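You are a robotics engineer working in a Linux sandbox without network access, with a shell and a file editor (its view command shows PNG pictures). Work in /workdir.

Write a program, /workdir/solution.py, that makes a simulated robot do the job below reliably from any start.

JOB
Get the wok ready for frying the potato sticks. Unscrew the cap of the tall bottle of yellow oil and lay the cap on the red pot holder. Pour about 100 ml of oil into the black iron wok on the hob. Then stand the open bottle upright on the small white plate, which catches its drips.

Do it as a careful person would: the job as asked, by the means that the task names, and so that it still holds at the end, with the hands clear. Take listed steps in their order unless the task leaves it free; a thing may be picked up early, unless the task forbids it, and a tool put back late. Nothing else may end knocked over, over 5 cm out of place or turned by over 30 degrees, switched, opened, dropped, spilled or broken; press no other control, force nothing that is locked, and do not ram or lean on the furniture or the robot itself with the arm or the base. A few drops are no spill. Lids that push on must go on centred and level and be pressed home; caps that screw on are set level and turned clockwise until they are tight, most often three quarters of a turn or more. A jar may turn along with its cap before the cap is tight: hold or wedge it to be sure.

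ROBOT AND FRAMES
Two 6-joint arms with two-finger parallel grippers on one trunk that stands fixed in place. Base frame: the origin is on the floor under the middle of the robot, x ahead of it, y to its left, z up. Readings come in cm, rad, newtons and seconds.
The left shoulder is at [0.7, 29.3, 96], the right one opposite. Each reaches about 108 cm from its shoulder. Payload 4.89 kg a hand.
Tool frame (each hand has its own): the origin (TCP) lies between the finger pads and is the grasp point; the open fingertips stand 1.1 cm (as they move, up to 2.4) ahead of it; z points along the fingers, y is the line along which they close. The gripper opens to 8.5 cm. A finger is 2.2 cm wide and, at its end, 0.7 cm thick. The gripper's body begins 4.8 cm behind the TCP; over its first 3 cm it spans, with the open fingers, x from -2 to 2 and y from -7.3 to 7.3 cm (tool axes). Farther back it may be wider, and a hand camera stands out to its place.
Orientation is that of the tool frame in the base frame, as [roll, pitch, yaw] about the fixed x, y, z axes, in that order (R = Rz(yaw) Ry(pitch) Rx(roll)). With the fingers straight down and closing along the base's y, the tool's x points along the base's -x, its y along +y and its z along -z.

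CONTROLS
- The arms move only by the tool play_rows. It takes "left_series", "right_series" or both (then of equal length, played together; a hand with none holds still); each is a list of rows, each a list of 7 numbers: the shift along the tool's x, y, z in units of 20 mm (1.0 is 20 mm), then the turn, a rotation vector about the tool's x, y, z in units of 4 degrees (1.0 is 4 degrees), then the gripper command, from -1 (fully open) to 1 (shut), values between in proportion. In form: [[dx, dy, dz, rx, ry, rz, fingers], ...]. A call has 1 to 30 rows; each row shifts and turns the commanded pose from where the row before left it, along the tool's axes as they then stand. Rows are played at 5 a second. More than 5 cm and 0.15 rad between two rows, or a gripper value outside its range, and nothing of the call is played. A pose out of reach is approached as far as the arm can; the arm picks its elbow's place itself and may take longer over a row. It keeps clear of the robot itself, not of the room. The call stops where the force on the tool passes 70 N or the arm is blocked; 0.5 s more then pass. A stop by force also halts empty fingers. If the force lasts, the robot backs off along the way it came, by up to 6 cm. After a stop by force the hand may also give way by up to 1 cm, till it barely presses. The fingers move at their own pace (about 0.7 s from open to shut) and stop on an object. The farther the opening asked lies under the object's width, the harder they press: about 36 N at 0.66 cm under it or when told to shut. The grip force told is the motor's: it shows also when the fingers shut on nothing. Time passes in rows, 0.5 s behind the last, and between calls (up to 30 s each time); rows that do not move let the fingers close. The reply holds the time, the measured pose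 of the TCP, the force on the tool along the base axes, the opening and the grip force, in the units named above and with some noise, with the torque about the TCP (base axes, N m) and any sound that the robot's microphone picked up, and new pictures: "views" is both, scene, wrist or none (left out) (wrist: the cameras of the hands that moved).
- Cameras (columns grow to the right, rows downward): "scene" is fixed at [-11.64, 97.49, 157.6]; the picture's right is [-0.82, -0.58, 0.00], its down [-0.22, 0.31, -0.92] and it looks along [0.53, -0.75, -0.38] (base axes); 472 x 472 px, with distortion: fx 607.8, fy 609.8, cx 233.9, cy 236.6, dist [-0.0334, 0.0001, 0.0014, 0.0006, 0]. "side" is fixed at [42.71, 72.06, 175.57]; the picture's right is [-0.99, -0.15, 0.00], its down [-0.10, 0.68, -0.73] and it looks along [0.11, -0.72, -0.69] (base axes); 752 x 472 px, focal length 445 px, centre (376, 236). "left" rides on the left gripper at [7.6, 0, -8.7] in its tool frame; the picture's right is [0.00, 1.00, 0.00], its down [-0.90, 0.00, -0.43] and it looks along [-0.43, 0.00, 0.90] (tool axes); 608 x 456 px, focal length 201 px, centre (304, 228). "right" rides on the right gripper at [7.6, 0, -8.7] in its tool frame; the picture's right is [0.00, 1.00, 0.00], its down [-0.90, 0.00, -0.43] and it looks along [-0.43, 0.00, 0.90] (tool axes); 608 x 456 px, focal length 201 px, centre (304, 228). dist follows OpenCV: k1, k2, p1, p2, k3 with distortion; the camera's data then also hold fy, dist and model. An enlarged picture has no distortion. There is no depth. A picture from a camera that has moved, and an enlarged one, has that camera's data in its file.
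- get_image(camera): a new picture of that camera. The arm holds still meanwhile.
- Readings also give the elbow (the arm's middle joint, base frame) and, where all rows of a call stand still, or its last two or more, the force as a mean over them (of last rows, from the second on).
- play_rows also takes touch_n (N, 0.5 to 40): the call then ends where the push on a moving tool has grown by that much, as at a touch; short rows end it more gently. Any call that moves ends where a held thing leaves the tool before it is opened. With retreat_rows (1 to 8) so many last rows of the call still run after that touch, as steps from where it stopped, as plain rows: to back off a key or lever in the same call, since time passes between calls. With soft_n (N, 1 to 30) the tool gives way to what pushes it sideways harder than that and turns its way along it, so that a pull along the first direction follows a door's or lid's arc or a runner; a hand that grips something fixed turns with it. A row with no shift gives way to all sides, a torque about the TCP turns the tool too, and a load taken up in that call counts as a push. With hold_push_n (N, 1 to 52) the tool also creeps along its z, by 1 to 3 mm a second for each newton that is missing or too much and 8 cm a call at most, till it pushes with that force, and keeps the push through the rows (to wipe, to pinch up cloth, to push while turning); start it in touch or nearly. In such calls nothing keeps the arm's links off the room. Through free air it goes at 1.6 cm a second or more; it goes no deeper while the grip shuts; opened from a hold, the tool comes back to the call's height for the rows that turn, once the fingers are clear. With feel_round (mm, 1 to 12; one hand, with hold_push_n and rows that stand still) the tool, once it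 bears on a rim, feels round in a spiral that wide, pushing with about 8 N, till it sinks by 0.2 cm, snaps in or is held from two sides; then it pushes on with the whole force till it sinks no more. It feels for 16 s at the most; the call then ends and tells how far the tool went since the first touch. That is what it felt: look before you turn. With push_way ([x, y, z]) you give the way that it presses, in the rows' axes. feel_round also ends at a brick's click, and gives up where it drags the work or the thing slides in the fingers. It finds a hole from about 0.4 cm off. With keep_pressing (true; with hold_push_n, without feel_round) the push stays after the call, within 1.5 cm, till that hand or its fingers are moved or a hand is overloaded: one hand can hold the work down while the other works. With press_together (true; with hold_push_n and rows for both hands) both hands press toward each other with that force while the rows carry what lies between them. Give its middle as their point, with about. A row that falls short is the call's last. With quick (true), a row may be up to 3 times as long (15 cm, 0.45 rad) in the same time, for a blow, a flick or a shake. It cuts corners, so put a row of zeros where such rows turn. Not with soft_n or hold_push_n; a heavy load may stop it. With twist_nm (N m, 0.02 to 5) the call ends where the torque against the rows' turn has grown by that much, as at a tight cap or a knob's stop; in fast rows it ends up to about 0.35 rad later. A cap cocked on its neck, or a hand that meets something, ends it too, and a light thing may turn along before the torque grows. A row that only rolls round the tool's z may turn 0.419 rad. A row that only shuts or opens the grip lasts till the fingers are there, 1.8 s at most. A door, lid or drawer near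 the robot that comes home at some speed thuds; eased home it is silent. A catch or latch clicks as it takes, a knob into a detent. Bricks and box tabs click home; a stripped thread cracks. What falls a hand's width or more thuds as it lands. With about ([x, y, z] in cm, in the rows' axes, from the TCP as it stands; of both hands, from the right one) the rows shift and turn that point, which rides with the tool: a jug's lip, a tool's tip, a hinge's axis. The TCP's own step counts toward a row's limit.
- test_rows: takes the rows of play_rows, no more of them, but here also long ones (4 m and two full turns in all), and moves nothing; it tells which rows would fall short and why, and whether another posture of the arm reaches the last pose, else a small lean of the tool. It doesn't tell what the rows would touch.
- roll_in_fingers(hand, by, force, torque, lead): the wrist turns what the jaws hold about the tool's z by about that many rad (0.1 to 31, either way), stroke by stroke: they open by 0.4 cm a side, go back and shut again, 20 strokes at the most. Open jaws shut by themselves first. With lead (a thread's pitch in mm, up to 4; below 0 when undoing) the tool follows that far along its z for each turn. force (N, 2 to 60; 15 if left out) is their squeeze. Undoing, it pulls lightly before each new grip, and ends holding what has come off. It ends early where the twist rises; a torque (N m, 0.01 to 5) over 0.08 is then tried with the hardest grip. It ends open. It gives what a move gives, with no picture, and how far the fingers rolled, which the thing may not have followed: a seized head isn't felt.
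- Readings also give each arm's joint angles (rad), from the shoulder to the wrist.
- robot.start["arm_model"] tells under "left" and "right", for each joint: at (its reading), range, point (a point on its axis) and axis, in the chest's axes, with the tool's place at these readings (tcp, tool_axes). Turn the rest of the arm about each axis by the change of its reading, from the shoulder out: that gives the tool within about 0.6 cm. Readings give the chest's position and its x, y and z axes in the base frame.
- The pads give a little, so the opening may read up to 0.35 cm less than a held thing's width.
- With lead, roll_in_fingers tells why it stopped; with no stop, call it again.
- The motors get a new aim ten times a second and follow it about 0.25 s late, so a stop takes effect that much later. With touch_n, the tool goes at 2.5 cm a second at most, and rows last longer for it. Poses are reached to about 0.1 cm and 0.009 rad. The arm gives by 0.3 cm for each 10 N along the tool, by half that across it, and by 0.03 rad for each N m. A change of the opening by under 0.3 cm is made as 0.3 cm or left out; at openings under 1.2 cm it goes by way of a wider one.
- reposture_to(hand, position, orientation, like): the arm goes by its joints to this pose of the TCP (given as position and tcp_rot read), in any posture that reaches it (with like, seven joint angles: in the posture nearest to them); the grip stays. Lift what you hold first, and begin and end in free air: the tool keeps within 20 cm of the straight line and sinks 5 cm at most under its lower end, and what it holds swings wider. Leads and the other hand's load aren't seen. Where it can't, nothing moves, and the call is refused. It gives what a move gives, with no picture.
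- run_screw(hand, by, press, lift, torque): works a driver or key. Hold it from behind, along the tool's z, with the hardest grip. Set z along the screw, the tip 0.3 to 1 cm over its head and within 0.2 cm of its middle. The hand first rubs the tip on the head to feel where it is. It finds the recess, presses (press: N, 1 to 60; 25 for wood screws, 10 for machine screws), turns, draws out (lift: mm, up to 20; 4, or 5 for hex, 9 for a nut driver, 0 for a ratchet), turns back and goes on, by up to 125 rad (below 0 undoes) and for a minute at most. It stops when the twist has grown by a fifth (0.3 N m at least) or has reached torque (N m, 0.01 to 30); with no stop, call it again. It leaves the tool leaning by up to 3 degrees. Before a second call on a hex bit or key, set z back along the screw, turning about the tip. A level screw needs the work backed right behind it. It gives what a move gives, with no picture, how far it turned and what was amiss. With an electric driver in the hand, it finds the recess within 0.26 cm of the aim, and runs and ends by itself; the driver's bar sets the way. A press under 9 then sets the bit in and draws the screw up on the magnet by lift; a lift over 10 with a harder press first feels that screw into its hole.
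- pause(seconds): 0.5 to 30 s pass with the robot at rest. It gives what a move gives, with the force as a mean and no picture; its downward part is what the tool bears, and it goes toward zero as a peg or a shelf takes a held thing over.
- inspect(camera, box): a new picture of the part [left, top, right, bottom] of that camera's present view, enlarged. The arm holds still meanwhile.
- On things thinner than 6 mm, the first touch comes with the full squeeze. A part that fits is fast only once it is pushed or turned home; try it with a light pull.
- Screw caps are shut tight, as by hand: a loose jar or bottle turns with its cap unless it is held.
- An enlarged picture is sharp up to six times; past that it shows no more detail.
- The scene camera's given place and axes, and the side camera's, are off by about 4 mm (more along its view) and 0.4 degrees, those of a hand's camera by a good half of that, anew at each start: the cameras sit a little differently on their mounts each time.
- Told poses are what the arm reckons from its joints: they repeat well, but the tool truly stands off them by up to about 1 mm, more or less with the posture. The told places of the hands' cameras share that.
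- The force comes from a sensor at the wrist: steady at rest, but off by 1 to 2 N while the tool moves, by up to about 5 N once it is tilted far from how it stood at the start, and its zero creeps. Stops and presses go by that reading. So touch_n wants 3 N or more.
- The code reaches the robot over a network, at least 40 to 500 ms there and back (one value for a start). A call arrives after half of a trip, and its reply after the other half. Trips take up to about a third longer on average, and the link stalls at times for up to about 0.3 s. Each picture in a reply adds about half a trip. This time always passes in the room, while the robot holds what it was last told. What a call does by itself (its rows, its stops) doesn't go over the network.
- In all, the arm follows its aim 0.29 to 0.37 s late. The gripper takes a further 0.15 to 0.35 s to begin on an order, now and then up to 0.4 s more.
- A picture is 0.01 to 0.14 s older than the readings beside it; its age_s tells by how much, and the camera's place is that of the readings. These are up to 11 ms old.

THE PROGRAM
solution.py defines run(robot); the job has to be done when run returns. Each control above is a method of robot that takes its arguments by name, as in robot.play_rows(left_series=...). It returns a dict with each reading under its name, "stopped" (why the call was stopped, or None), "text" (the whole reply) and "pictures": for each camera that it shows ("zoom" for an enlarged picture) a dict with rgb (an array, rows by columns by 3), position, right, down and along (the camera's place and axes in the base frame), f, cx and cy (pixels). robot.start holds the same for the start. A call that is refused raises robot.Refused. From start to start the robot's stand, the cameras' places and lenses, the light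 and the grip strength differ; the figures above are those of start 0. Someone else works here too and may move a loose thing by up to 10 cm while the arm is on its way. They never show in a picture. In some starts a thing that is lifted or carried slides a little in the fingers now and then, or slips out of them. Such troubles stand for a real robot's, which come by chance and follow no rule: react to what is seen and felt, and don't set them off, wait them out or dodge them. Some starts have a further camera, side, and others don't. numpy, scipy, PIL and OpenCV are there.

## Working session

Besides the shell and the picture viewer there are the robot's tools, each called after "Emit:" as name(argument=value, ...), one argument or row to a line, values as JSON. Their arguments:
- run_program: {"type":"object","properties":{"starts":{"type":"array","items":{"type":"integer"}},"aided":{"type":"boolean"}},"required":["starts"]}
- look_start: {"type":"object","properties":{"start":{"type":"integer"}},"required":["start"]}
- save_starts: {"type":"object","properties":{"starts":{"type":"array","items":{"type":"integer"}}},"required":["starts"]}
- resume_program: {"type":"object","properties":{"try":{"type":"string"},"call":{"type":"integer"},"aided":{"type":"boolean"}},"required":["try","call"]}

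Start 0 reads:
time: 0.0
left_position: [35.72, 15.15, 133.82]
left_tcp_rot: [3.141, 0.0, -3.142]
left_wrist_force: [0.0, 0.0, 0.0]
left_ft_torque: [0.0, 0.0, 0.0]
left_grip_width: 8.51
left_gripper_force: 0.1
left_joint angles: [0.394, -0.141, 0.0, 1.178, 1.037, 1.571, 0.393]
left_elbow: [0.21, 43.71, 138.1]
right_position: [37.15, -11.1, 133.5]
right_tcp_rot: [-3.141, 0.0, -3.142]
right_wrist_force: [0.0, 0.0, 0.0]
right_ft_torque: [0.0, 0.0, 0.0]
right_grip_width: 8.51
right_gripper_force: 0.1
right_joint angles: [0.471, -0.056, 0.0, 1.112, 1.056, 1.571, 0.471]
right_elbow: [3.61, -42.4, 138.38]
chest position: [-0.01, 0.01, 96.01]
chest axes: [[1.0, -0.0002, 0.0], [0.0002, 1.0, 0.0], [0.0, 0.0, 1.0]]
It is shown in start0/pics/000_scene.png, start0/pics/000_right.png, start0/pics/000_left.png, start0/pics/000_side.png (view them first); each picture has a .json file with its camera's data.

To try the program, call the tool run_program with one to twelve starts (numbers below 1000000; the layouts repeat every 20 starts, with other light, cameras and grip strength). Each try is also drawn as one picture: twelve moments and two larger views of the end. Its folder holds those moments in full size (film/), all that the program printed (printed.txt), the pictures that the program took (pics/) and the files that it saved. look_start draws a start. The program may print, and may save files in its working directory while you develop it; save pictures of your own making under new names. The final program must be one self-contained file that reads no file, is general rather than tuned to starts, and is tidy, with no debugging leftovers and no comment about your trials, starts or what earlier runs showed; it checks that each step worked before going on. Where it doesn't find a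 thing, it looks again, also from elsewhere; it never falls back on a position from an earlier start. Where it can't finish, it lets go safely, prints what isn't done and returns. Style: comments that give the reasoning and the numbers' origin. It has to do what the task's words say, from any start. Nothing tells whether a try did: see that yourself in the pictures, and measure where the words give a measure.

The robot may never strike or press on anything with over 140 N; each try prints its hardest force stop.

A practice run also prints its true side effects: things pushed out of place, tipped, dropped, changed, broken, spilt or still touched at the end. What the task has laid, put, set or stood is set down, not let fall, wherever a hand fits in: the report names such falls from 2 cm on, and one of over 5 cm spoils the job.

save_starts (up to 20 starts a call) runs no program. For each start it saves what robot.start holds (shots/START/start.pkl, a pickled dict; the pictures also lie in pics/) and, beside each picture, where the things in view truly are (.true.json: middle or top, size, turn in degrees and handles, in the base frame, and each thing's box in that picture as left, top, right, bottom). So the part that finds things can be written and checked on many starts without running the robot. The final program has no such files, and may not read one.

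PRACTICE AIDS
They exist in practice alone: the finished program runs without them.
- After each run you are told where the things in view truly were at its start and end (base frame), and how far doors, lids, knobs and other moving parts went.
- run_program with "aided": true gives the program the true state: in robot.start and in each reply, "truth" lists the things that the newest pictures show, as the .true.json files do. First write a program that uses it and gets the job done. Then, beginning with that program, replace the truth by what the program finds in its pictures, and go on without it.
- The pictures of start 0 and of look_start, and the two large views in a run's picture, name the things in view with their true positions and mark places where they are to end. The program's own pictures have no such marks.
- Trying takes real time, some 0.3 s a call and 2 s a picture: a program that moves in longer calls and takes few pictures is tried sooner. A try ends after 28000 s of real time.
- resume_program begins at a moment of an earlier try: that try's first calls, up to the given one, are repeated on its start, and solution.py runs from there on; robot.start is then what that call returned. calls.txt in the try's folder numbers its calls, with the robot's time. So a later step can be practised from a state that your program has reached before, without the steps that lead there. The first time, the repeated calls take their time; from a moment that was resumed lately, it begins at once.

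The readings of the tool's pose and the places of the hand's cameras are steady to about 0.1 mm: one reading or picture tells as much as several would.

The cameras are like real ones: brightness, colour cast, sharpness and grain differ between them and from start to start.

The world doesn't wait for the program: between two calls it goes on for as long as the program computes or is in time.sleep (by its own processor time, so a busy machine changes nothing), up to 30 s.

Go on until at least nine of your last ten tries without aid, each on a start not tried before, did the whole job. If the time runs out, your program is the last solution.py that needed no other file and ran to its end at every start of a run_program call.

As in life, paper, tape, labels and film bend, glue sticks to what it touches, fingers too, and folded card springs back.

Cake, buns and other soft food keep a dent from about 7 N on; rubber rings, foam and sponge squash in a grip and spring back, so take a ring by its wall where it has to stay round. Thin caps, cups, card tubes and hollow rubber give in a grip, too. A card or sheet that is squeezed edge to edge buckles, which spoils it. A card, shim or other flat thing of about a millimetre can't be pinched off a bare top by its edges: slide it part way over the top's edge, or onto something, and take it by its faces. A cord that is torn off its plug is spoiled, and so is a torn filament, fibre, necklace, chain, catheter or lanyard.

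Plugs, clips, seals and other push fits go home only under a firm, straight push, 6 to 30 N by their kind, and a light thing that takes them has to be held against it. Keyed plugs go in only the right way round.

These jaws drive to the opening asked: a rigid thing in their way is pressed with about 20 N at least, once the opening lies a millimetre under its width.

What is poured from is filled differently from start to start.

```bash
cd /workdir; ls -laR . | head -50; for f in start0/pics/*.json; do echo $f; cat $f; echo; done; nproc; free -g; python3 -c "import cv2, scipy, numpy; print(cv2.__version__, scipy.__version__, numpy.__version__)"; python3 --version; pip list 2>/dev/null
```

```text
.:
total 16
drwxr-xr-x  4 agent agent 4096 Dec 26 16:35 .
drwxr-xr-x 22 root  root  4096 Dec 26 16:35 ..
drwxr-xr-x  2 agent agent 4096 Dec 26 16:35 pics
drwxr-xr-x  3 agent agent 4096 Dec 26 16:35 start0

./pics:
total 8
drwxr-xr-x 2 agent agent 4096 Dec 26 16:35 .
drwxr-xr-x 4 agent agent 4096 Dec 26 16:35 ..

./start0:
total 12
drwxr-xr-x 3 agent agent 4096 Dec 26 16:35 .
drwxr-xr-x 4 agent agent 4096 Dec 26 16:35 ..
drwxr-xr-x 2 agent agent 4096 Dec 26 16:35 pics

./start0/pics:
total 1540
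drwxr-xr-x 2 agent agent   4096 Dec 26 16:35 .
drwxr-xr-x 3 agent agent   4096 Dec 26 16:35 ..
-rw-r--r-- 1 agent agent    193 Jan  1  1970 000_left.json
-rw-r--r-- 1 agent agent 352438 Jan  1  1970 000_left.png
-rw-r--r-- 1 agent agent    195 Jan  1  1970 000_right.json
-rw-r--r-- 1 agent agent 316034 Jan  1  1970 000_right.png
-rw-r--r-- 1 agent agent    273 Jan  1  1970 000_scene.json
-rw-r--r-- 1 agent agent 320871 Jan  1  1970 000_scene.png
-rw-r--r-- 1 agent agent    197 Jan  1  1970 000_side.json
-rw-r--r-- 1 agent agent 550141 Jan  1  1970 000_side.png
start0/pics/000_left.json
{"position": [28.08, 15.16, 142.59], "right": [0.0006, 1.0, -0.0019], "down": [0.9024, 0.0003, 0.4309], "along": [0.4309, -0.002, -0.9024], "f": 200.7, "cx": 304.0, "cy": 228.0, "age_s": 0.101}
start0/pics/000_right.json
{"position": [29.55, -11.1, 142.22], "right": [-0.0001, 1.0, -0.0019], "down": [0.9024, 0.0009, 0.4309], "along": [0.4309, -0.0017, -0.9024], "f": 200.7, "cx": 304.0, "cy": 228.0, "age_s": 0.084}
start0/pics/000_scene.json
{"position": [-11.64, 97.49, 157.6], "right": [-0.817, -0.5766, 0.0], "down": [-0.2218, 0.3144, -0.923], "along": [0.5322, -0.7541, -0.3848], "f": 607.8, "cx": 233.9, "cy": 236.6, "fy": 609.8, "dist": [-0.0334, 0.0001, 0.0014, 0.0006, 0], "model": "radial", "age_s": 0.086}
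start0/pics/000_side.json
{"position": [42.71, 72.06, 175.57], "right": [-0.9883, -0.1522, 0.0], "down": [-0.1048, 0.6804, -0.7253], "along": [0.1104, -0.7168, -0.6884], "f": 445.1, "cx": 376.0, "cy": 236.0, "age_s": 0.094}
2
               total        used        free      shared  buff/cache   available
Mem:               3           0           3           0           0           3
Swap:              0           0           0
4.12.0 1.16.1 2.3.5
Python 3.13.15
```

View /workdir/start0/pics/000_scene.png

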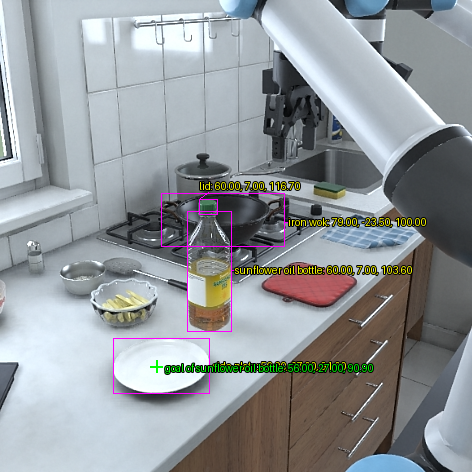

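View /workdir/start0/pics/000_side.png

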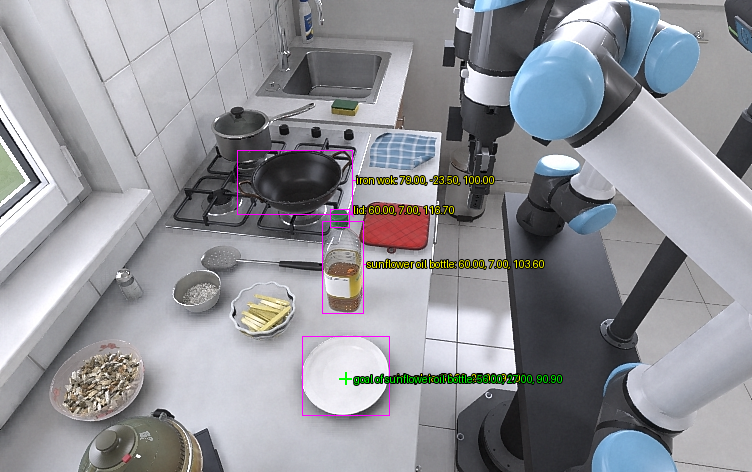

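View /workdir/start0/pics/000_left.png

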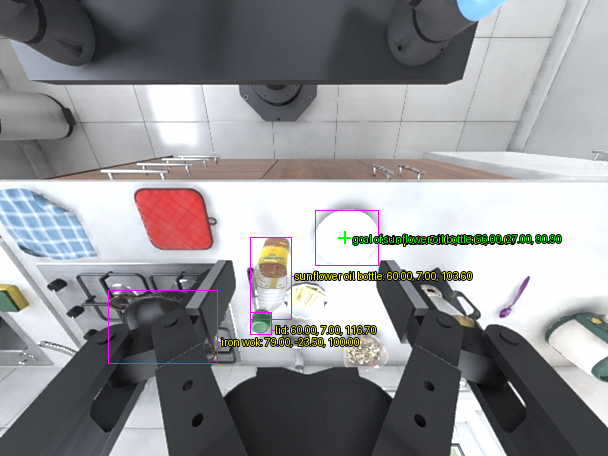

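View /workdir/start0/pics/000_right.png

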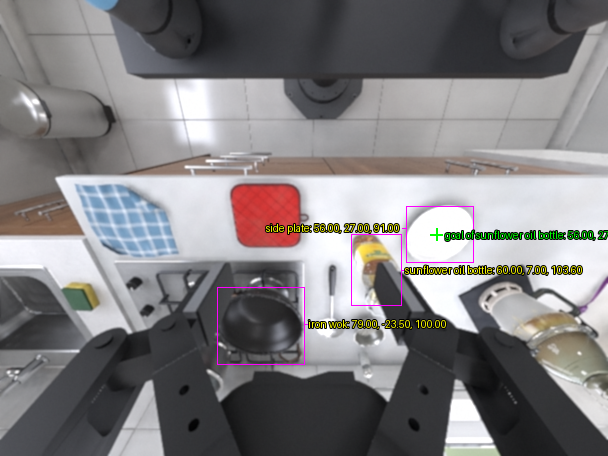

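Emit:
save_starts(
  starts=[0,1,2,3,4,5,6,7,8,9,10,11,12,13,14,15,16,17,18,19],
)

```text
shots/0: start.pkl, pics/000_scene.true.json, pics/000_right.true.json, pics/000_left.true.json, pics/000_side.true.json
shots/1: start.pkl, pics/000_scene.true.json, pics/000_right.true.json, pics/000_left.true.json, pics/000_side.true.json
shots/2: start.pkl, pics/000_scene.true.json, pics/000_right.true.json, pics/000_left.true.json, pics/000_side.true.json
shots/3: start.pkl, pics/000_scene.true.json, pics/000_right.true.json, pics/000_left.true.json, pics/000_side.true.json
shots/4: start.pkl, pics/000_scene.true.json, pics/000_right.true.json, pics/000_left.true.json, pics/000_side.true.json
shots/5: start.pkl, pics/000_scene.true.json, pics/000_right.true.json, pics/000_left.true.json, pics/000_side.true.json
shots/6: start.pkl, pics/000_scene.true.json, pics/000_right.true.json, pics/000_left.true.json, pics/000_side.true.json
shots/7: start.pkl, pics/000_scene.true.json, pics/000_right.true.json, pics/000_left.true.json, pics/000_side.true.json
shots/8: start.pkl, pics/000_scene.true.json, pics/000_right.true.json, pics/000_left.true.json, pics/000_side.true.json
shots/9: start.pkl, pics/000_scene.true.json, pics/000_right.true.json, pics/000_left.true.json, pics/000_side.true.json
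shots/10: start.pkl, pics/000_scene.true.json, pics/000_right.true.json, pics/000_left.true.json, pics/000_side.true.json
shots/11: start.pkl, pics/000_scene.true.json, pics/000_right.true.json, pics/000_left.true.json, pics/000_side.true.json
shots/12: start.pkl, pics/000_scene.true.json, pics/000_right.true.json, pics/000_left.true.json, pics/000_side.true.json
shots/13: start.pkl, pics/000_scene.true.json, pics/000_right.true.json, pics/000_left.true.json, pics/000_side.true.json
shots/14: start.pkl, pics/000_scene.true.json, pics/000_right.true.json, pics/000_left.true.json, pics/000_side.true.json
shots/15: start.pkl, pics/000_scene.true.json, pics/000_right.true.json, pics/000_left.true.json, pics/000_side.true.json
shots/16: start.pkl, pics/000_scene.true.json, pics/000_right.true.json, pics/000_left.true.json, pics/000_side.true.json
shots/17: start.pkl, pics/000_scene.true.json, pics/000_right.true.json, pics/000_left.true.json, pics/000_side.true.json
shots/18: start.pkl, pics/000_scene.true.json, pics/000_right.true.json, pics/000_left.true.json, pics/000_side.true.json
shots/19: start.pkl, pics/000_scene.true.json, pics/000_right.true.json, pics/000_left.true.json, pics/000_side.true.json
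```

```bash
cd /workdir; ls shots/0/pics; cat shots/0/pics/000_scene.true.json; echo; cat shots/0/pics/000_right.true.json; python3 -c "
import pickle, pprint
d=pickle.load(open('shots/0/start.pkl','rb'))
for k,v in d.items():
    if k=='pictures':
        for c,p in v.items(): print(c,{a:(b.shape if a=='rgb' else b) for a,b in p.items()})
    else: print(k, ':', pprint.pformat(v))
"
```

```text
000_left.json
000_left.png
000_left.true.json
000_right.json
000_right.png
000_right.true.json
000_scene.json
000_scene.png
000_scene.true.json
000_side.json
000_side.png
000_side.true.json
{"time_s": 0.0, "things": [{"name": "sunflower oil bottle", "centre": [60.0, 7.0, 103.6], "size": [8.0, 8.0, 27.3], "yaw": -90.0, "tilt": 0, "foot_top_z": [90.0, 117.3], "box": [187, 211, 231, 331]}, {"name": "iron wok", "centre": [79.0, -23.5, 100.0], "size": [32.9, 25.1, 10.4], "yaw": 38.0, "tilt": 0, "foot_top_z": [94.8, 105.2], "handles": [[91.4, -13.8, 104.6], [66.5, -33.2, 104.6]], "box": [161, 193, 284, 246]}, {"name": "side plate", "centre": [56.0, 27.0, 91.0], "size": [18.0, 17.7, 2.0], "yaw": -90.0, "tilt": 0, "foot_top_z": [90.0, 92.0], "box": [113, 338, 209, 393]}, {"name": "lid", "centre": [60.0, 7.0, 116.7], "size": [3.7, 3.7, 1.8], "yaw": -90.0, "tilt": 0, "foot_top_z": [115.8, 117.6], "box": [199, 199, 217, 214]}]}
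{"time_s": 0.0, "things": [{"name": "sunflower oil bottle", "centre": [60.0, 7.0, 103.6], "size": [8.0, 8.0, 27.3], "yaw": -90.0, "tilt": 0, "foot_top_z": [90.0, 117.3], "box": [351, 234, 401, 304]}, {"name": "iron wok", "centre": [79.0, -23.5, 100.0], "size": [32.9, 25.1, 10.4], "yaw": 38.0, "tilt": 0, "foot_top_z": [94.8, 105.2], "handles": [[91.4, -13.8, 104.6], [66.5, -33.2, 104.6]], "box": [217, 287, 304, 364]}, {"name": "side plate", "centre": [56.0, 27.0, 91.0], "size": [18.0, 17.7, 2.0], "yaw": -90.0, "tilt": 0, "foot_top_z": [90.0, 92.0], "box": [406, 206, 473, 262]}, {"name": "lid", "centre": [60.0, 7.0, 116.7], "size": [3.7, 3.7, 1.8], "yaw": -90.0, "tilt": 0, "foot_top_z": [115.8, 117.6]}]}stopped : None
text : ('time: 0.0\n'
 'left_position: [35.72, 15.15, 133.82]\n'
 'left_tcp_rot: [3.141, 0.0, -3.142]\n'
 'left_wrist_force: [0.0, 0.0, 0.0]\n'
 'left_ft_torque: [0.0, 0.0, 0.0]\n'
 'left_grip_width: 8.51\n'
 'left_gripper_force: 0.1\n'
 'left_joint angles: [0.394, -0.141, 0.0, 1.178, 1.037, 1.571, 0.393]\n'
 'left_elbow: [0.21, 43.71, 138.1]\n'
 'right_position: [37.15, -11.1, 133.5]\n'
 'right_tcp_rot: [-3.141, 0.0, -3.142]\n'
 'right_wrist_force: [0.0, 0.0, 0.0]\n'
 'right_ft_torque: [0.0, 0.0, 0.0]\n'
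 'right_grip_width: 8.51\n'
 'right_gripper_force: 0.1\n'
 'right_joint angles: [0.471, -0.056, 0.0, 1.112, 1.056, 1.571, 0.471]\n'
 'right_elbow: [3.61, -42.4, 138.38]\n'
 'chest position: [-0.01, 0.01, 96.01]\n'
 'chest axes: [[1.0, -0.0002, 0.0], [0.0002, 1.0, 0.0], [0.0, 0.0, 1.0]]')
time : 0.0
left_position : [35.72, 15.15, 133.82]
left_tcp_rot : [3.141, 0.0, -3.142]
left_wrist_force : [0.0, 0.0, 0.0]
left_ft_torque : [0.0, 0.0, 0.0]
left_grip_width : 8.51
left_gripper_force : 0.1
left_joint angles : [0.394, -0.141, 0.0, 1.178, 1.037, 1.571, 0.393]
left_elbow : [0.21, 43.71, 138.1]
right_position : [37.15, -11.1, 133.5]
right_tcp_rot : [-3.141, 0.0, -3.142]
right_wrist_force : [0.0, 0.0, 0.0]
right_ft_torque : [0.0, 0.0, 0.0]
right_grip_width : 8.51
right_gripper_force : 0.1
right_joint angles : [0.471, -0.056, 0.0, 1.112, 1.056, 1.571, 0.471]
right_elbow : [3.61, -42.4, 138.38]
chest position : [-0.01, 0.01, 96.01]
chest axes : [[1.0, -0.0002, 0.0], [0.0002, 1.0, 0.0], [0.0, 0.0, 1.0]]
scene {'position': array([-11.64,  97.49, 157.6 ]), 'right': array([-0.817 , -0.5766,  0.    ]), 'down': array([-0.2218,  0.3144, -0.923 ]), 'along': array([ 0.5322, -0.7541, -0.3848]), 'f': 607.8, 'cx': 233.9, 'cy': 236.6, 'fy': 609.8, 'dist': array([-0.0334,  0.0001,  0.0014,  0.0006,  0.    ]), 'model': 'radial', 'age_s': 0.086, 'rgb': (472, 472, 3)}
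right {'position': array([ 29.55, -11.1 , 142.22]), 'right': array([-1.0e-04,  1.0e+00, -1.9e-03]), 'down': array([9.024e-01, 9.000e-04, 4.309e-01]), 'along': array([ 0.4309, -0.0017, -0.9024]), 'f': 200.7, 'cx': 304.0, 'cy': 228.0, 'age_s': 0.084, 'rgb': (456, 608, 3)}
left {'position': array([ 28.08,  15.16, 142.59]), 'right': array([ 6.0e-04,  1.0e+00, -1.9e-03]), 'down': array([9.024e-01, 3.000e-04, 4.309e-01]), 'along': array([ 0.4309, -0.002 , -0.9024]), 'f': 200.7, 'cx': 304.0, 'cy': 228.0, 'age_s': 0.101, 'rgb': (456, 608, 3)}
side {'position': array([ 42.71,  72.06, 175.57]), 'right': array([-0.9883, -0.1522,  0.    ]), 'down': array([-0.1048,  0.6804, -0.7253]), 'along': array([ 0.1104, -0.7168, -0.6884]), 'f': 445.1, 'cx': 376.0, 'cy': 236.0, 'age_s': 0.094, 'rgb': (472, 752, 3)}
arm_model : {'left': {'at': [0.39357, -0.14155, 0.0, 1.1781, 1.03673, 1.5708, 0.3934],
          'axis': [[0.0, 0.0, -1.0],
                   [0.3835, 0.9235, 0.0],
                   [0.0, 0.0, 0.0],
                   [0.3835, 0.9235, 0.0],
                   [-0.3835, -0.9235, 0.0],
                   [0.9235, -0.3835, 0.0002],
                   [-0.0002, 0.0001, 1.0]],
          'point': [[6.0, 42.0, 0.0],
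                    [0.71, 29.26, 0.0],
                    [0.71, 29.26, 0.0],
                    [0.19, 43.65, 42.07],
                    [31.35, 30.71, 62.04],
                    [26.48, 18.99, 62.04],
                    [35.72, 15.15, 52.04]],
          'range': [[-2.96706, 2.96706],
                    [-1.65806, 1.95477],
                    [0.0, 0.0],
                    [0.03491, 2.86234],
                    [-1.15192, 4.76475],
                    [-2.96706, 2.96706],
                    [-3.05433, 3.05433]],
          'slides': [False, False, False, False, False, False, False],
          'tcp': [35.72, 15.15, 37.83],
          'tool_axes': [[-1.0, 0.0003, -0.0002],
                        [0.0003, 1.0, -0.0001],
                        [0.0002, -0.0001, -1.0]]},
 'right': {'at': [0.47089, -0.05515, 0.0, 1.11177, 1.05662, 1.57097, 0.47072],
           'axis': [[0.0, 0.0, 1.0],
                    [-0.4536, 0.8912, 0.0],
                    [0.0, 0.0, 0.0],
                    [-0.4536, 0.8912, 0.0],
                    [0.4536, -0.8912, 0.0],
                    [-0.8912, -0.4536, -0.0001],
                    [0.0002, -0.0001, -1.0]],
           'point': [[6.0, -42.0, 0.0],
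                     [-0.26, -29.7, 0.0],
                     [-0.26, -29.7, 0.0],
                     [3.59, -42.44, 42.44],
                     [34.01, -26.96, 61.72],
                     [28.25, -15.64, 61.72],
                     [37.16, -11.11, 51.72]],
           'range': [[-2.96706, 2.96706],
                     [-1.65806, 1.95477],
                     [0.0, 0.0],
                     [0.03491, 2.86234],
                     [-1.15192, 4.76475],
                     [-2.96706, 2.96706],
                     [-3.05433, 3.05433]],
           'slides': [False, False, False, False, False, False, False],
           'tcp': [37.16, -11.11, 37.51],
           'tool_axes': [[-1.0, -0.0001, -0.0002],
                         [-0.0001, 1.0, -0.0001],
                         [0.0002, -0.0001, -1.0]]}}
```

```bash
cd /workdir; mkdir -p dev; cat > dev/list.py <<'E'
import json, pickle, glob, numpy as np, cv2, sys
starts=[int(a) for a in sys.argv[1:]] or range(20)
for s in starts:
    d=pickle.load(open(f'shots/{s}/start.pkl','rb'))
    T={}
    for f in glob.glob(f'shots/{s}/pics/*.true.json'):
        for t in json.load(open(f))['things']: T[t['name']]=t
    print(s, list(d['pictures']), 'L',d['left_position'],'R',d['right_position'], d['chest position'], 'scene', d['pictures']['scene']['position'], d['pictures']['scene']['f'], d['pictures']['scene']['rgb'].shape, d['pictures']['left']['f'])
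    for n,t in T.items(): print('    ',n,t['centre'],t['size'],t['yaw'],t['foot_top_z'])
E
python3 dev/list.py
cat > dev/mont.py <<'E'
import pickle, numpy as np, cv2, sys
cam=sys.argv[1]; starts=[int(a) for a in sys.argv[3:]]
ims=[]
for s in starts:
    d=pickle.load(open(f'shots/{s}/start.pkl','rb'))
    if cam not in d['pictures']: continue
    im=d['pictures'][cam]['rgb'][:,:,::-1].copy()
    im=cv2.resize(im,(int(im.shape[1]*456/im.shape[0]),456))
    c=np.zeros((456,608,3),np.uint8); w=min(608,im.shape[1]); c[:,:w]=im[:,:w]
    if cam=='scene': c=c[:,:456].copy()
    cv2.putText(c,str(s),(5,25),0,0.8,(0,0,255),2); ims.append(c)
n=4 if cam=='scene' else 3
while len(ims)%n: ims.append(np.zeros_like(ims[0]))
cv2.imwrite(sys.argv[2],np.vstack([np.hstack(ims[i:i+n]) for i in range(0,len(ims),n)]))
E
python3 dev/mont.py scene dev/m1.png 0 1 2 3 4 5 6 7 8 9 10 11;python3 dev/mont.py scene dev/m2.png 12 13 14 15 16 17 18 19; python3 dev/mont.py right dev/m3.png 1 2 3 4 5 6 7 8 9
```

```text
0 ['scene', 'right', 'left', 'side'] L [35.72, 15.15, 133.82] R [37.15, -11.1, 133.5] [-0.01, 0.01, 96.01] scene [-11.64  97.49 157.6 ] 607.8 (472, 472, 3) 200.7
     sunflower oil bottle [60.0, 7.0, 103.6] [8.0, 8.0, 27.3] -90.0 [90.0, 117.3]
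     iron wok [79.0, -23.5, 100.0] [32.9, 25.1, 10.4] 38.0 [94.8, 105.2]
     side plate [56.0, 27.0, 91.0] [18.0, 17.7, 2.0] -90.0 [90.0, 92.0]
     lid [60.0, 7.0, 116.7] [3.7, 3.7, 1.8] -90.0 [115.8, 117.6]
1 ['scene', 'right', 'left', 'side'] L [36.59, 12.98, 128.37] R [36.66, -12.34, 128.4] [-0.0, 0.01, 95.99] scene [ 12.65  66.57 143.67] 442.8 (472, 472, 3) 200.7
     sunflower oil bottle [65.0, 2.0, 103.6] [8.0, 8.0, 27.3] -90.0 [90.0, 117.3]
     iron wok [84.0, -28.5, 100.0] [32.9, 25.1, 10.4] 38.0 [94.8, 105.2]
     side plate [61.0, 22.0, 91.0] [18.0, 17.7, 2.0] -90.0 [90.0, 92.0]
     lid [65.0, 2.0, 116.7] [3.7, 3.7, 1.8] -90.0 [115.8, 117.6]
     pot holder [56.0, -25.0, 90.6] [18.2, 20.1, 1.2] 0.0 [90.0, 91.2]
2 ['scene', 'right', 'left', 'side'] L [35.02, 16.65, 131.26] R [35.45, -15.78, 131.22] [0.01, 0.01, 96.01] scene [  5.8  -71.59 149.7 ] 360.5 (472, 472, 3) 200.7
     sunflower oil bottle [65.0, 7.0, 103.6] [8.0, 8.0, 27.3] -90.0 [90.0, 117.3]
     iron wok [84.0, -23.5, 100.0] [32.9, 25.1, 10.4] 38.0 [94.8, 105.2]
     side plate [61.0, 27.0, 91.0] [18.0, 17.7, 2.0] -90.0 [90.0, 92.0]
     lid [65.0, 7.0, 116.7] [3.7, 3.7, 1.8] -90.0 [115.8, 117.6]
3 ['scene', 'right', 'left', 'side'] L [34.62, 17.54, 131.32] R [36.47, -13.35, 130.51] [-0.01, -0.0, 95.99] scene [ -0.99  61.9  148.51] 456.1 (472, 472, 3) 200.7
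     sunflower oil bottle [60.0, 7.0, 103.6] [8.0, 8.0, 27.3] -90.0 [90.0, 117.3]
     iron wok [79.0, -23.5, 100.0] [32.9, 25.1, 10.4] 38.0 [94.8, 105.2]
     side plate [56.0, 27.0, 91.0] [18.0, 17.7, 2.0] -90.0 [90.0, 92.0]
     lid [60.0, 7.0, 116.7] [3.7, 3.7, 1.8] -90.0 [115.8, 117.6]
     pot holder [51.0, -20.0, 90.6] [18.2, 20.1, 1.2] 0.0 [90.0, 91.2]
4 ['scene', 'right', 'left', 'side'] L [36.07, 14.33, 128.39] R [35.41, -15.86, 134.52] [0.0, -0.0, 96.01] scene [ 15.23 -84.78 148.14] 357.9 (472, 472, 3) 200.7
     sunflower oil bottle [65.0, 2.0, 103.6] [8.0, 8.0, 27.3] -90.0 [90.0, 117.3]
     iron wok [84.0, -28.5, 100.0] [32.9, 25.1, 10.4] 38.0 [94.8, 105.2]
     side plate [61.0, 22.0, 91.0] [18.0, 17.7, 2.0] -90.0 [90.0, 92.0]
     lid [65.0, 2.0, 116.7] [3.7, 3.7, 1.8] -90.0 [115.8, 117.6]
5 ['scene', 'right', 'left', 'side'] L [35.39, 15.89, 135.04] R [35.75, -15.16, 134.11] [0.0, 0.0, 95.99] scene [ 10.13  68.66 147.28] 440.1 (472, 472, 3) 200.7
     sunflower oil bottle [65.0, 7.0, 103.6] [8.0, 8.0, 27.3] -90.0 [90.0, 117.3]
     iron wok [84.0, -23.5, 100.0] [32.9, 25.1, 10.4] 38.0 [94.8, 105.2]
     side plate [61.0, 27.0, 91.0] [18.0, 17.7, 2.0] -90.0 [90.0, 92.0]
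     lid [65.0, 7.0, 116.7] [3.7, 3.7, 1.8] -90.0 [115.8, 117.6]
6 ['scene', 'right', 'left', 'side'] L [33.25, 20.11, 133.3] R [36.39, -13.44, 131.52] [0.01, 0.0, 96.01] scene [  5.13 -71.78 155.13] 411.0 (472, 472, 3) 200.7
     sunflower oil bottle [60.0, 7.0, 103.6] [8.0, 8.0, 27.3] -90.0 [90.0, 117.3]
     iron wok [79.0, -23.5, 100.0] [32.9, 25.1, 10.4] 38.0 [94.8, 105.2]
     side plate [56.0, 27.0, 91.0] [18.0, 17.7, 2.0] -90.0 [90.0, 92.0]
     lid [60.0, 7.0, 116.7] [3.7, 3.7, 1.8] -90.0 [115.8, 117.6]
     pot holder [51.0, -20.0, 90.6] [18.2, 20.1, 1.2] 0.0 [90.0, 91.2]
7 ['scene', 'right', 'left', 'side'] L [36.36, 13.47, 128.36] R [35.65, -15.24, 128.37] [-0.01, 0.0, 96.0] scene [  8.77 -79.84 147.22] 356.0 (472, 472, 3) 200.7
     sunflower oil bottle [65.0, 2.0, 103.6] [8.0, 8.0, 27.3] -90.0 [90.0, 117.3]
     iron wok [84.0, -28.5, 100.0] [32.9, 25.1, 10.4] 38.0 [94.8, 105.2]
     side plate [61.0, 22.0, 91.0] [18.0, 17.7, 2.0] -90.0 [90.0, 92.0]
     lid [65.0, 2.0, 116.7] [3.7, 3.7, 1.8] -90.0 [115.8, 117.6]
     pot holder [56.0, -25.0, 90.6] [18.2, 20.1, 1.2] 0.0 [90.0, 91.2]
8 ['scene', 'right', 'left', 'side'] L [41.49, 22.88, 128.39] R [37.6, -9.69, 128.4] [-0.02, 0.01, 96.0] scene [  1.02  64.91 130.93] 488.7 (472, 472, 3) 200.7
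     sunflower oil bottle [65.0, 7.0, 103.6] [8.0, 8.0, 27.3] -90.0 [90.0, 117.3]
     iron wok [84.0, -23.5, 100.0] [32.9, 25.1, 10.4] 38.0 [94.8, 105.2]
     side plate [61.0, 27.0, 91.0] [18.0, 17.7, 2.0] -90.0 [90.0, 92.0]
     lid [65.0, 7.0, 116.7] [3.7, 3.7, 1.8] -90.0 [115.8, 117.6]
     pot holder [56.0, -20.0, 90.6] [18.2, 20.1, 1.2] 0.0 [90.0, 91.2]
9 ['scene', 'right', 'left', 'side'] L [35.28, 16.12, 128.4] R [41.8, -22.23, 128.43] [0.0, 0.0, 96.0] scene [  9.13 -84.79 133.84] 355.8 (472, 472, 3) 200.7
     sunflower oil bottle [65.0, 2.0, 103.6] [8.0, 8.0, 27.3] -90.0 [90.0, 117.3]
     iron wok [84.0, -28.5, 100.0] [32.9, 25.1, 10.4] 38.0 [94.8, 105.2]
     side plate [61.0, 22.0, 91.0] [18.0, 17.7, 2.0] -90.0 [90.0, 92.0]
     lid [65.0, 2.0, 116.7] [3.7, 3.7, 1.8] -90.0 [115.8, 117.6]
     pot holder [56.0, -25.0, 90.6] [18.2, 20.1, 1.2] 0.0 [90.0, 91.2]
10 ['scene', 'right', 'left', 'side'] L [34.64, 17.53, 134.73] R [36.19, -13.97, 134.45] [-0.0, 0.01, 95.99] scene [ 14.18  76.04 135.99] 448.6 (472, 472, 3) 200.7
     sunflower oil bottle [65.0, 7.0, 103.6] [8.0, 8.0, 27.3] -90.0 [90.0, 117.3]
     iron wok [84.0, -23.5, 100.0] [32.9, 25.1, 10.4] 38.0 [94.8, 105.2]
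     side plate [61.0, 27.0, 91.0] [18.0, 17.7, 2.0] -90.0 [90.0, 92.0]
     lid [65.0, 7.0, 116.7] [3.7, 3.7, 1.8] -90.0 [115.8, 117.6]
11 ['scene', 'right', 'left', 'side'] L [35.76, 15.11, 128.39] R [35.78, -14.99, 131.58] [0.0, 0.01, 95.98] scene [ 11.03 -81.21 148.35] 356.2 (472, 472, 3) 200.7
     sunflower oil bottle [65.0, 2.0, 103.6] [8.0, 8.0, 27.3] -90.0 [90.0, 117.3]
     iron wok [84.0, -28.5, 100.0] [32.9, 25.1, 10.4] 38.0 [94.8, 105.2]
     side plate [61.0, 22.0, 91.0] [18.0, 17.7, 2.0] -90.0 [90.0, 92.0]
     lid [65.0, 2.0, 116.7] [3.7, 3.7, 1.8] -90.0 [115.8, 117.6]
12 ['scene', 'right', 'left', 'side'] L [40.29, 25.01, 128.38] R [37.61, -9.47, 131.98] [-0.02, -0.01, 96.01] scene [ -38.48 -131.41  161.54] 607.8 (472, 472, 3) 200.7
     sunflower oil bottle [65.0, 7.0, 103.6] [8.0, 8.0, 27.3] -90.0 [90.0, 117.3]
     iron wok [84.0, -23.5, 100.0] [32.9, 25.1, 10.4] 38.0 [94.8, 105.2]
     side plate [61.0, 27.0, 91.0] [18.0, 17.7, 2.0] -90.0 [90.0, 92.0]
     lid [65.0, 7.0, 116.7] [3.7, 3.7, 1.8] -90.0 [115.8, 117.6]
13 ['scene', 'right', 'left', 'side'] L [40.38, 24.88, 128.42] R [37.67, -9.61, 128.41] [0.0, -0.01, 96.0] scene [ 68.56 -97.1  148.61] 397.6 (472, 472, 3) 200.7
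     sunflower oil bottle [65.0, 7.0, 103.6] [8.0, 8.0, 27.3] -90.0 [90.0, 117.3]
     iron wok [84.0, -23.5, 100.0] [32.9, 25.1, 10.4] 38.0 [94.8, 105.2]
     side plate [61.0, 27.0, 91.0] [18.0, 17.7, 2.0] -90.0 [90.0, 92.0]
     lid [65.0, 7.0, 116.7] [3.7, 3.7, 1.8] -90.0 [115.8, 117.6]
     pot holder [56.0, -20.0, 90.6] [18.2, 20.1, 1.2] 0.0 [90.0, 91.2]
14 ['scene', 'right', 'left', 'side'] L [35.64, 15.39, 128.46] R [35.91, -14.69, 128.35] [0.0, -0.01, 96.0] scene [ -0.17 101.54 159.8 ] 607.8 (472, 472, 3) 200.7
     sunflower oil bottle [65.0, 7.0, 103.6] [8.0, 8.0, 27.3] -90.0 [90.0, 117.3]
     iron wok [84.0, -23.5, 100.0] [32.9, 25.1, 10.4] 38.0 [94.8, 105.2]
     side plate [61.0, 27.0, 91.0] [18.0, 17.7, 2.0] -90.0 [90.0, 92.0]
     lid [65.0, 7.0, 116.7] [3.7, 3.7, 1.8] -90.0 [115.8, 117.6]
     pot holder [56.0, -20.0, 90.6] [18.2, 20.1, 1.2] 0.0 [90.0, 91.2]
15 ['scene', 'right', 'left', 'side'] L [35.58, 15.45, 132.81] R [36.44, -13.43, 131.1] [-0.02, 0.0, 95.99] scene [-17.48  81.73 170.68] 607.8 (472, 472, 3) 200.7
     sunflower oil bottle [65.0, 7.0, 103.6] [8.0, 8.0, 27.3] -90.0 [90.0, 117.3]
     iron wok [84.0, -23.5, 100.0] [32.9, 25.1, 10.4] 38.0 [94.8, 105.2]
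     side plate [61.0, 27.0, 91.0] [18.0, 17.7, 2.0] -90.0 [90.0, 92.0]
     lid [65.0, 7.0, 116.7] [3.7, 3.7, 1.8] -90.0 [115.8, 117.6]
16 ['scene', 'right', 'left', 'side'] L [40.01, 25.43, 128.4] R [36.65, -12.77, 132.15] [-0.01, 0.01, 96.01] scene [ 23.42  74.33 154.43] 436.6 (472, 472, 3) 200.7
     sunflower oil bottle [65.0, 7.0, 103.6] [8.0, 8.0, 27.3] -90.0 [90.0, 117.3]
     iron wok [84.0, -23.5, 100.0] [32.9, 25.1, 10.4] 38.0 [94.8, 105.2]
     side plate [61.0, 27.0, 91.0] [18.0, 17.7, 2.0] -90.0 [90.0, 92.0]
     lid [65.0, 7.0, 116.7] [3.7, 3.7, 1.8] -90.0 [115.8, 117.6]
17 ['scene', 'right', 'left', 'side'] L [35.88, 14.87, 134.08] R [35.7, -15.19, 134.85] [-0.01, 0.01, 95.99] scene [ -16.35 -102.14  143.7 ] 479.3 (472, 472, 3) 200.7
     sunflower oil bottle [65.0, 7.0, 103.6] [8.0, 8.0, 27.3] -90.0 [90.0, 117.3]
     iron wok [84.0, -23.5, 100.0] [32.9, 25.1, 10.4] 38.0 [94.8, 105.2]
     side plate [61.0, 27.0, 91.0] [18.0, 17.7, 2.0] -90.0 [90.0, 92.0]
     lid [65.0, 7.0, 116.7] [3.7, 3.7, 1.8] -90.0 [115.8, 117.6]
18 ['scene', 'right', 'left', 'side'] L [34.65, 17.44, 130.98] R [36.81, -12.26, 132.45] [-0.0, -0.0, 95.99] scene [ 24.14  82.45 134.34] 446.2 (472, 472, 3) 200.7
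     sunflower oil bottle [65.0, 7.0, 103.6] [8.0, 8.0, 27.3] -90.0 [90.0, 117.3]
     iron wok [84.0, -23.5, 100.0] [32.9, 25.1, 10.4] 38.0 [94.8, 105.2]
     side plate [61.0, 27.0, 91.0] [18.0, 17.7, 2.0] -90.0 [90.0, 92.0]
     lid [65.0, 7.0, 116.7] [3.7, 3.7, 1.8] -90.0 [115.8, 117.6]
19 ['scene', 'right', 'left', 'side'] L [35.13, 16.37, 131.31] R [37.16, -11.28, 134.41] [0.01, 0.0, 96.0] scene [  7.25 -77.54 136.98] 358.3 (472, 472, 3) 200.7
     sunflower oil bottle [65.0, 7.0, 103.6] [8.0, 8.0, 27.3] -90.0 [90.0, 117.3]
     iron wok [84.0, -23.5, 100.0] [32.9, 25.1, 10.4] 38.0 [94.8, 105.2]
     side plate [61.0, 27.0, 91.0] [18.0, 17.7, 2.0] -90.0 [90.0, 92.0]
     lid [65.0, 7.0, 116.7] [3.7, 3.7, 1.8] -90.0 [115.8, 117.6]
```

View /workdir/dev/m1.png

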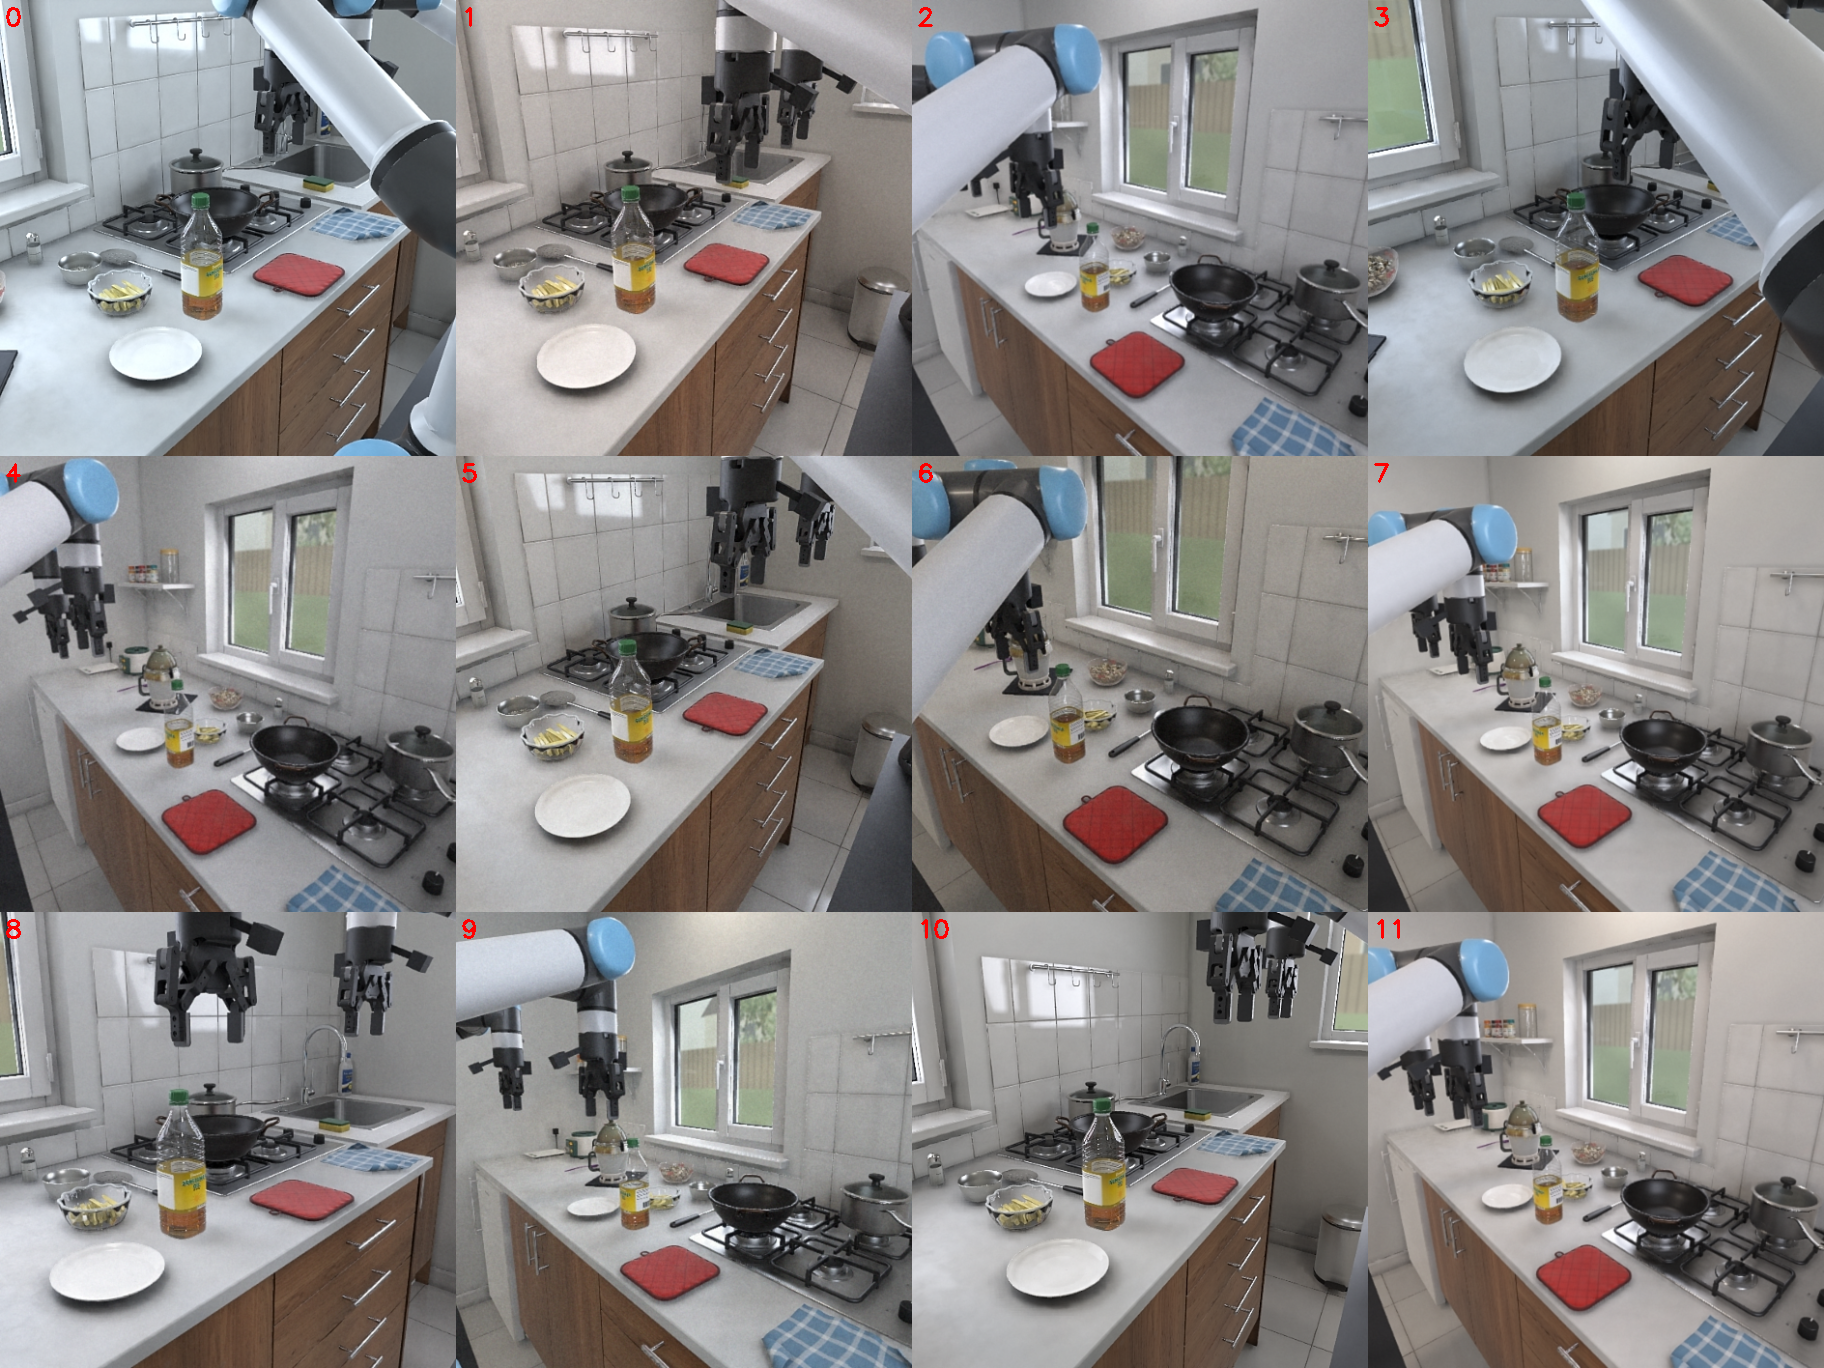

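View /workdir/dev/m3.png

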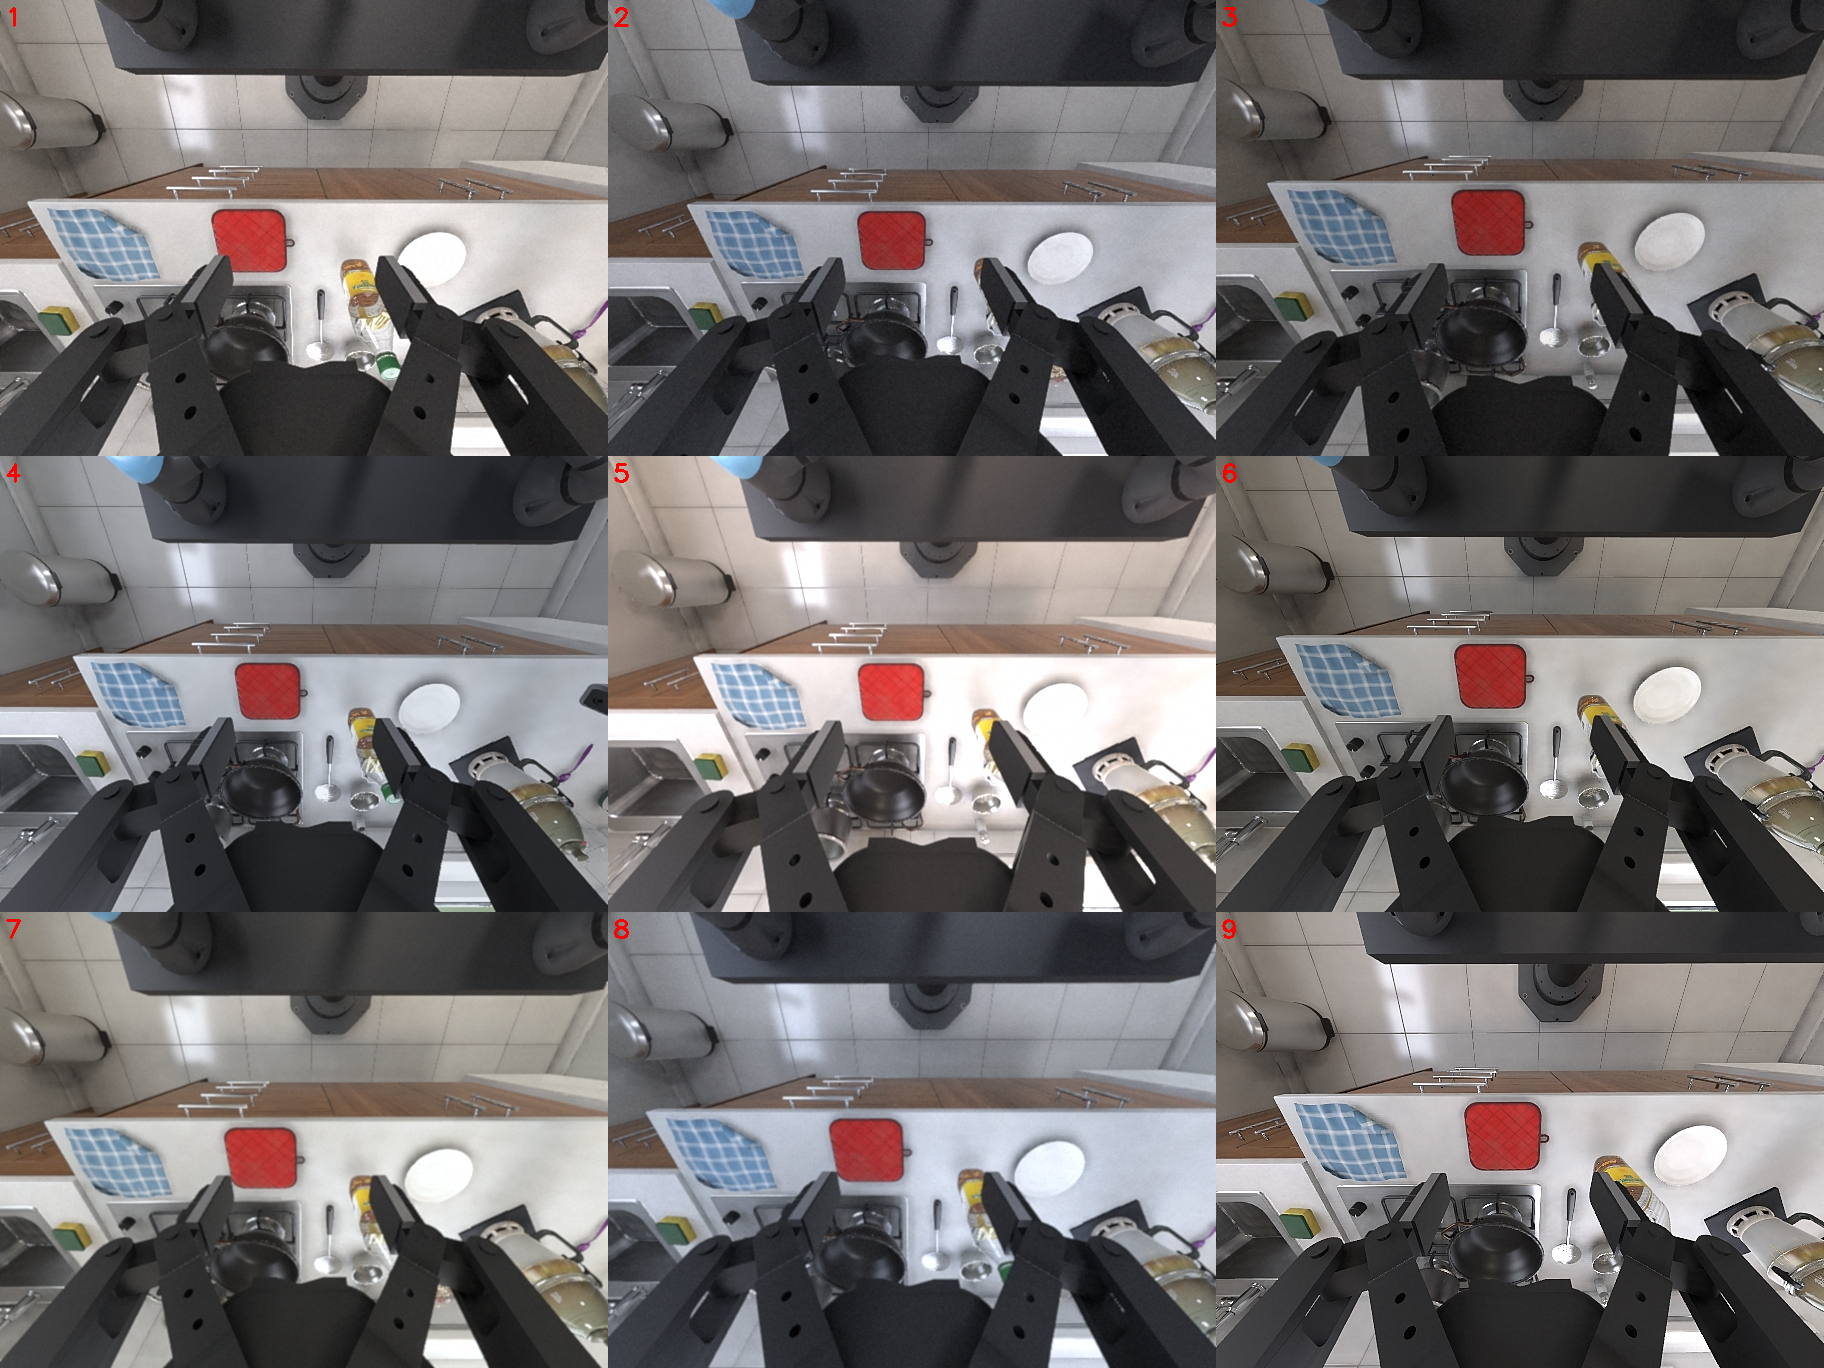

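```bash
cd /workdir; cat > solution.py <<'E'
import numpy as np, pickle
def run(robot):
    print([k for k in robot.start])
    print([a for a in dir(robot) if not a.startswith('_')])
    for t in robot.start['truth']: print(t)
    r=robot.inspect(camera='scene', box=[150,190,290,340]); print(r['text'], {k:v for k,v in r['pictures']['zoom'].items() if k!='rgb'}, r['pictures']['zoom']['rgb'].shape)
    r=robot.inspect(camera='scene', box=[180,190,240,250])
    r=robot.inspect(camera='scene', box=[170,260,250,340])
    r=robot.inspect(camera='side', box=[290,200,400,320])
    r=robot.inspect(camera='left', box=[220,220,330,340])
    r=robot.pause(seconds=1.0); print(r['text']); print(r.keys())
    r=robot.test_rows(left_series=[[0,0,1,0,0,0,-1]]); print(r)
    r=robot.test_rows(left_series=[[-60,0,1,0,0,0,-1]]); print(r)
    r=robot.play_rows(left_series=[[0,0,-1,0,0,0,-1]]); print(r)
E
```

```text
(no output)
```

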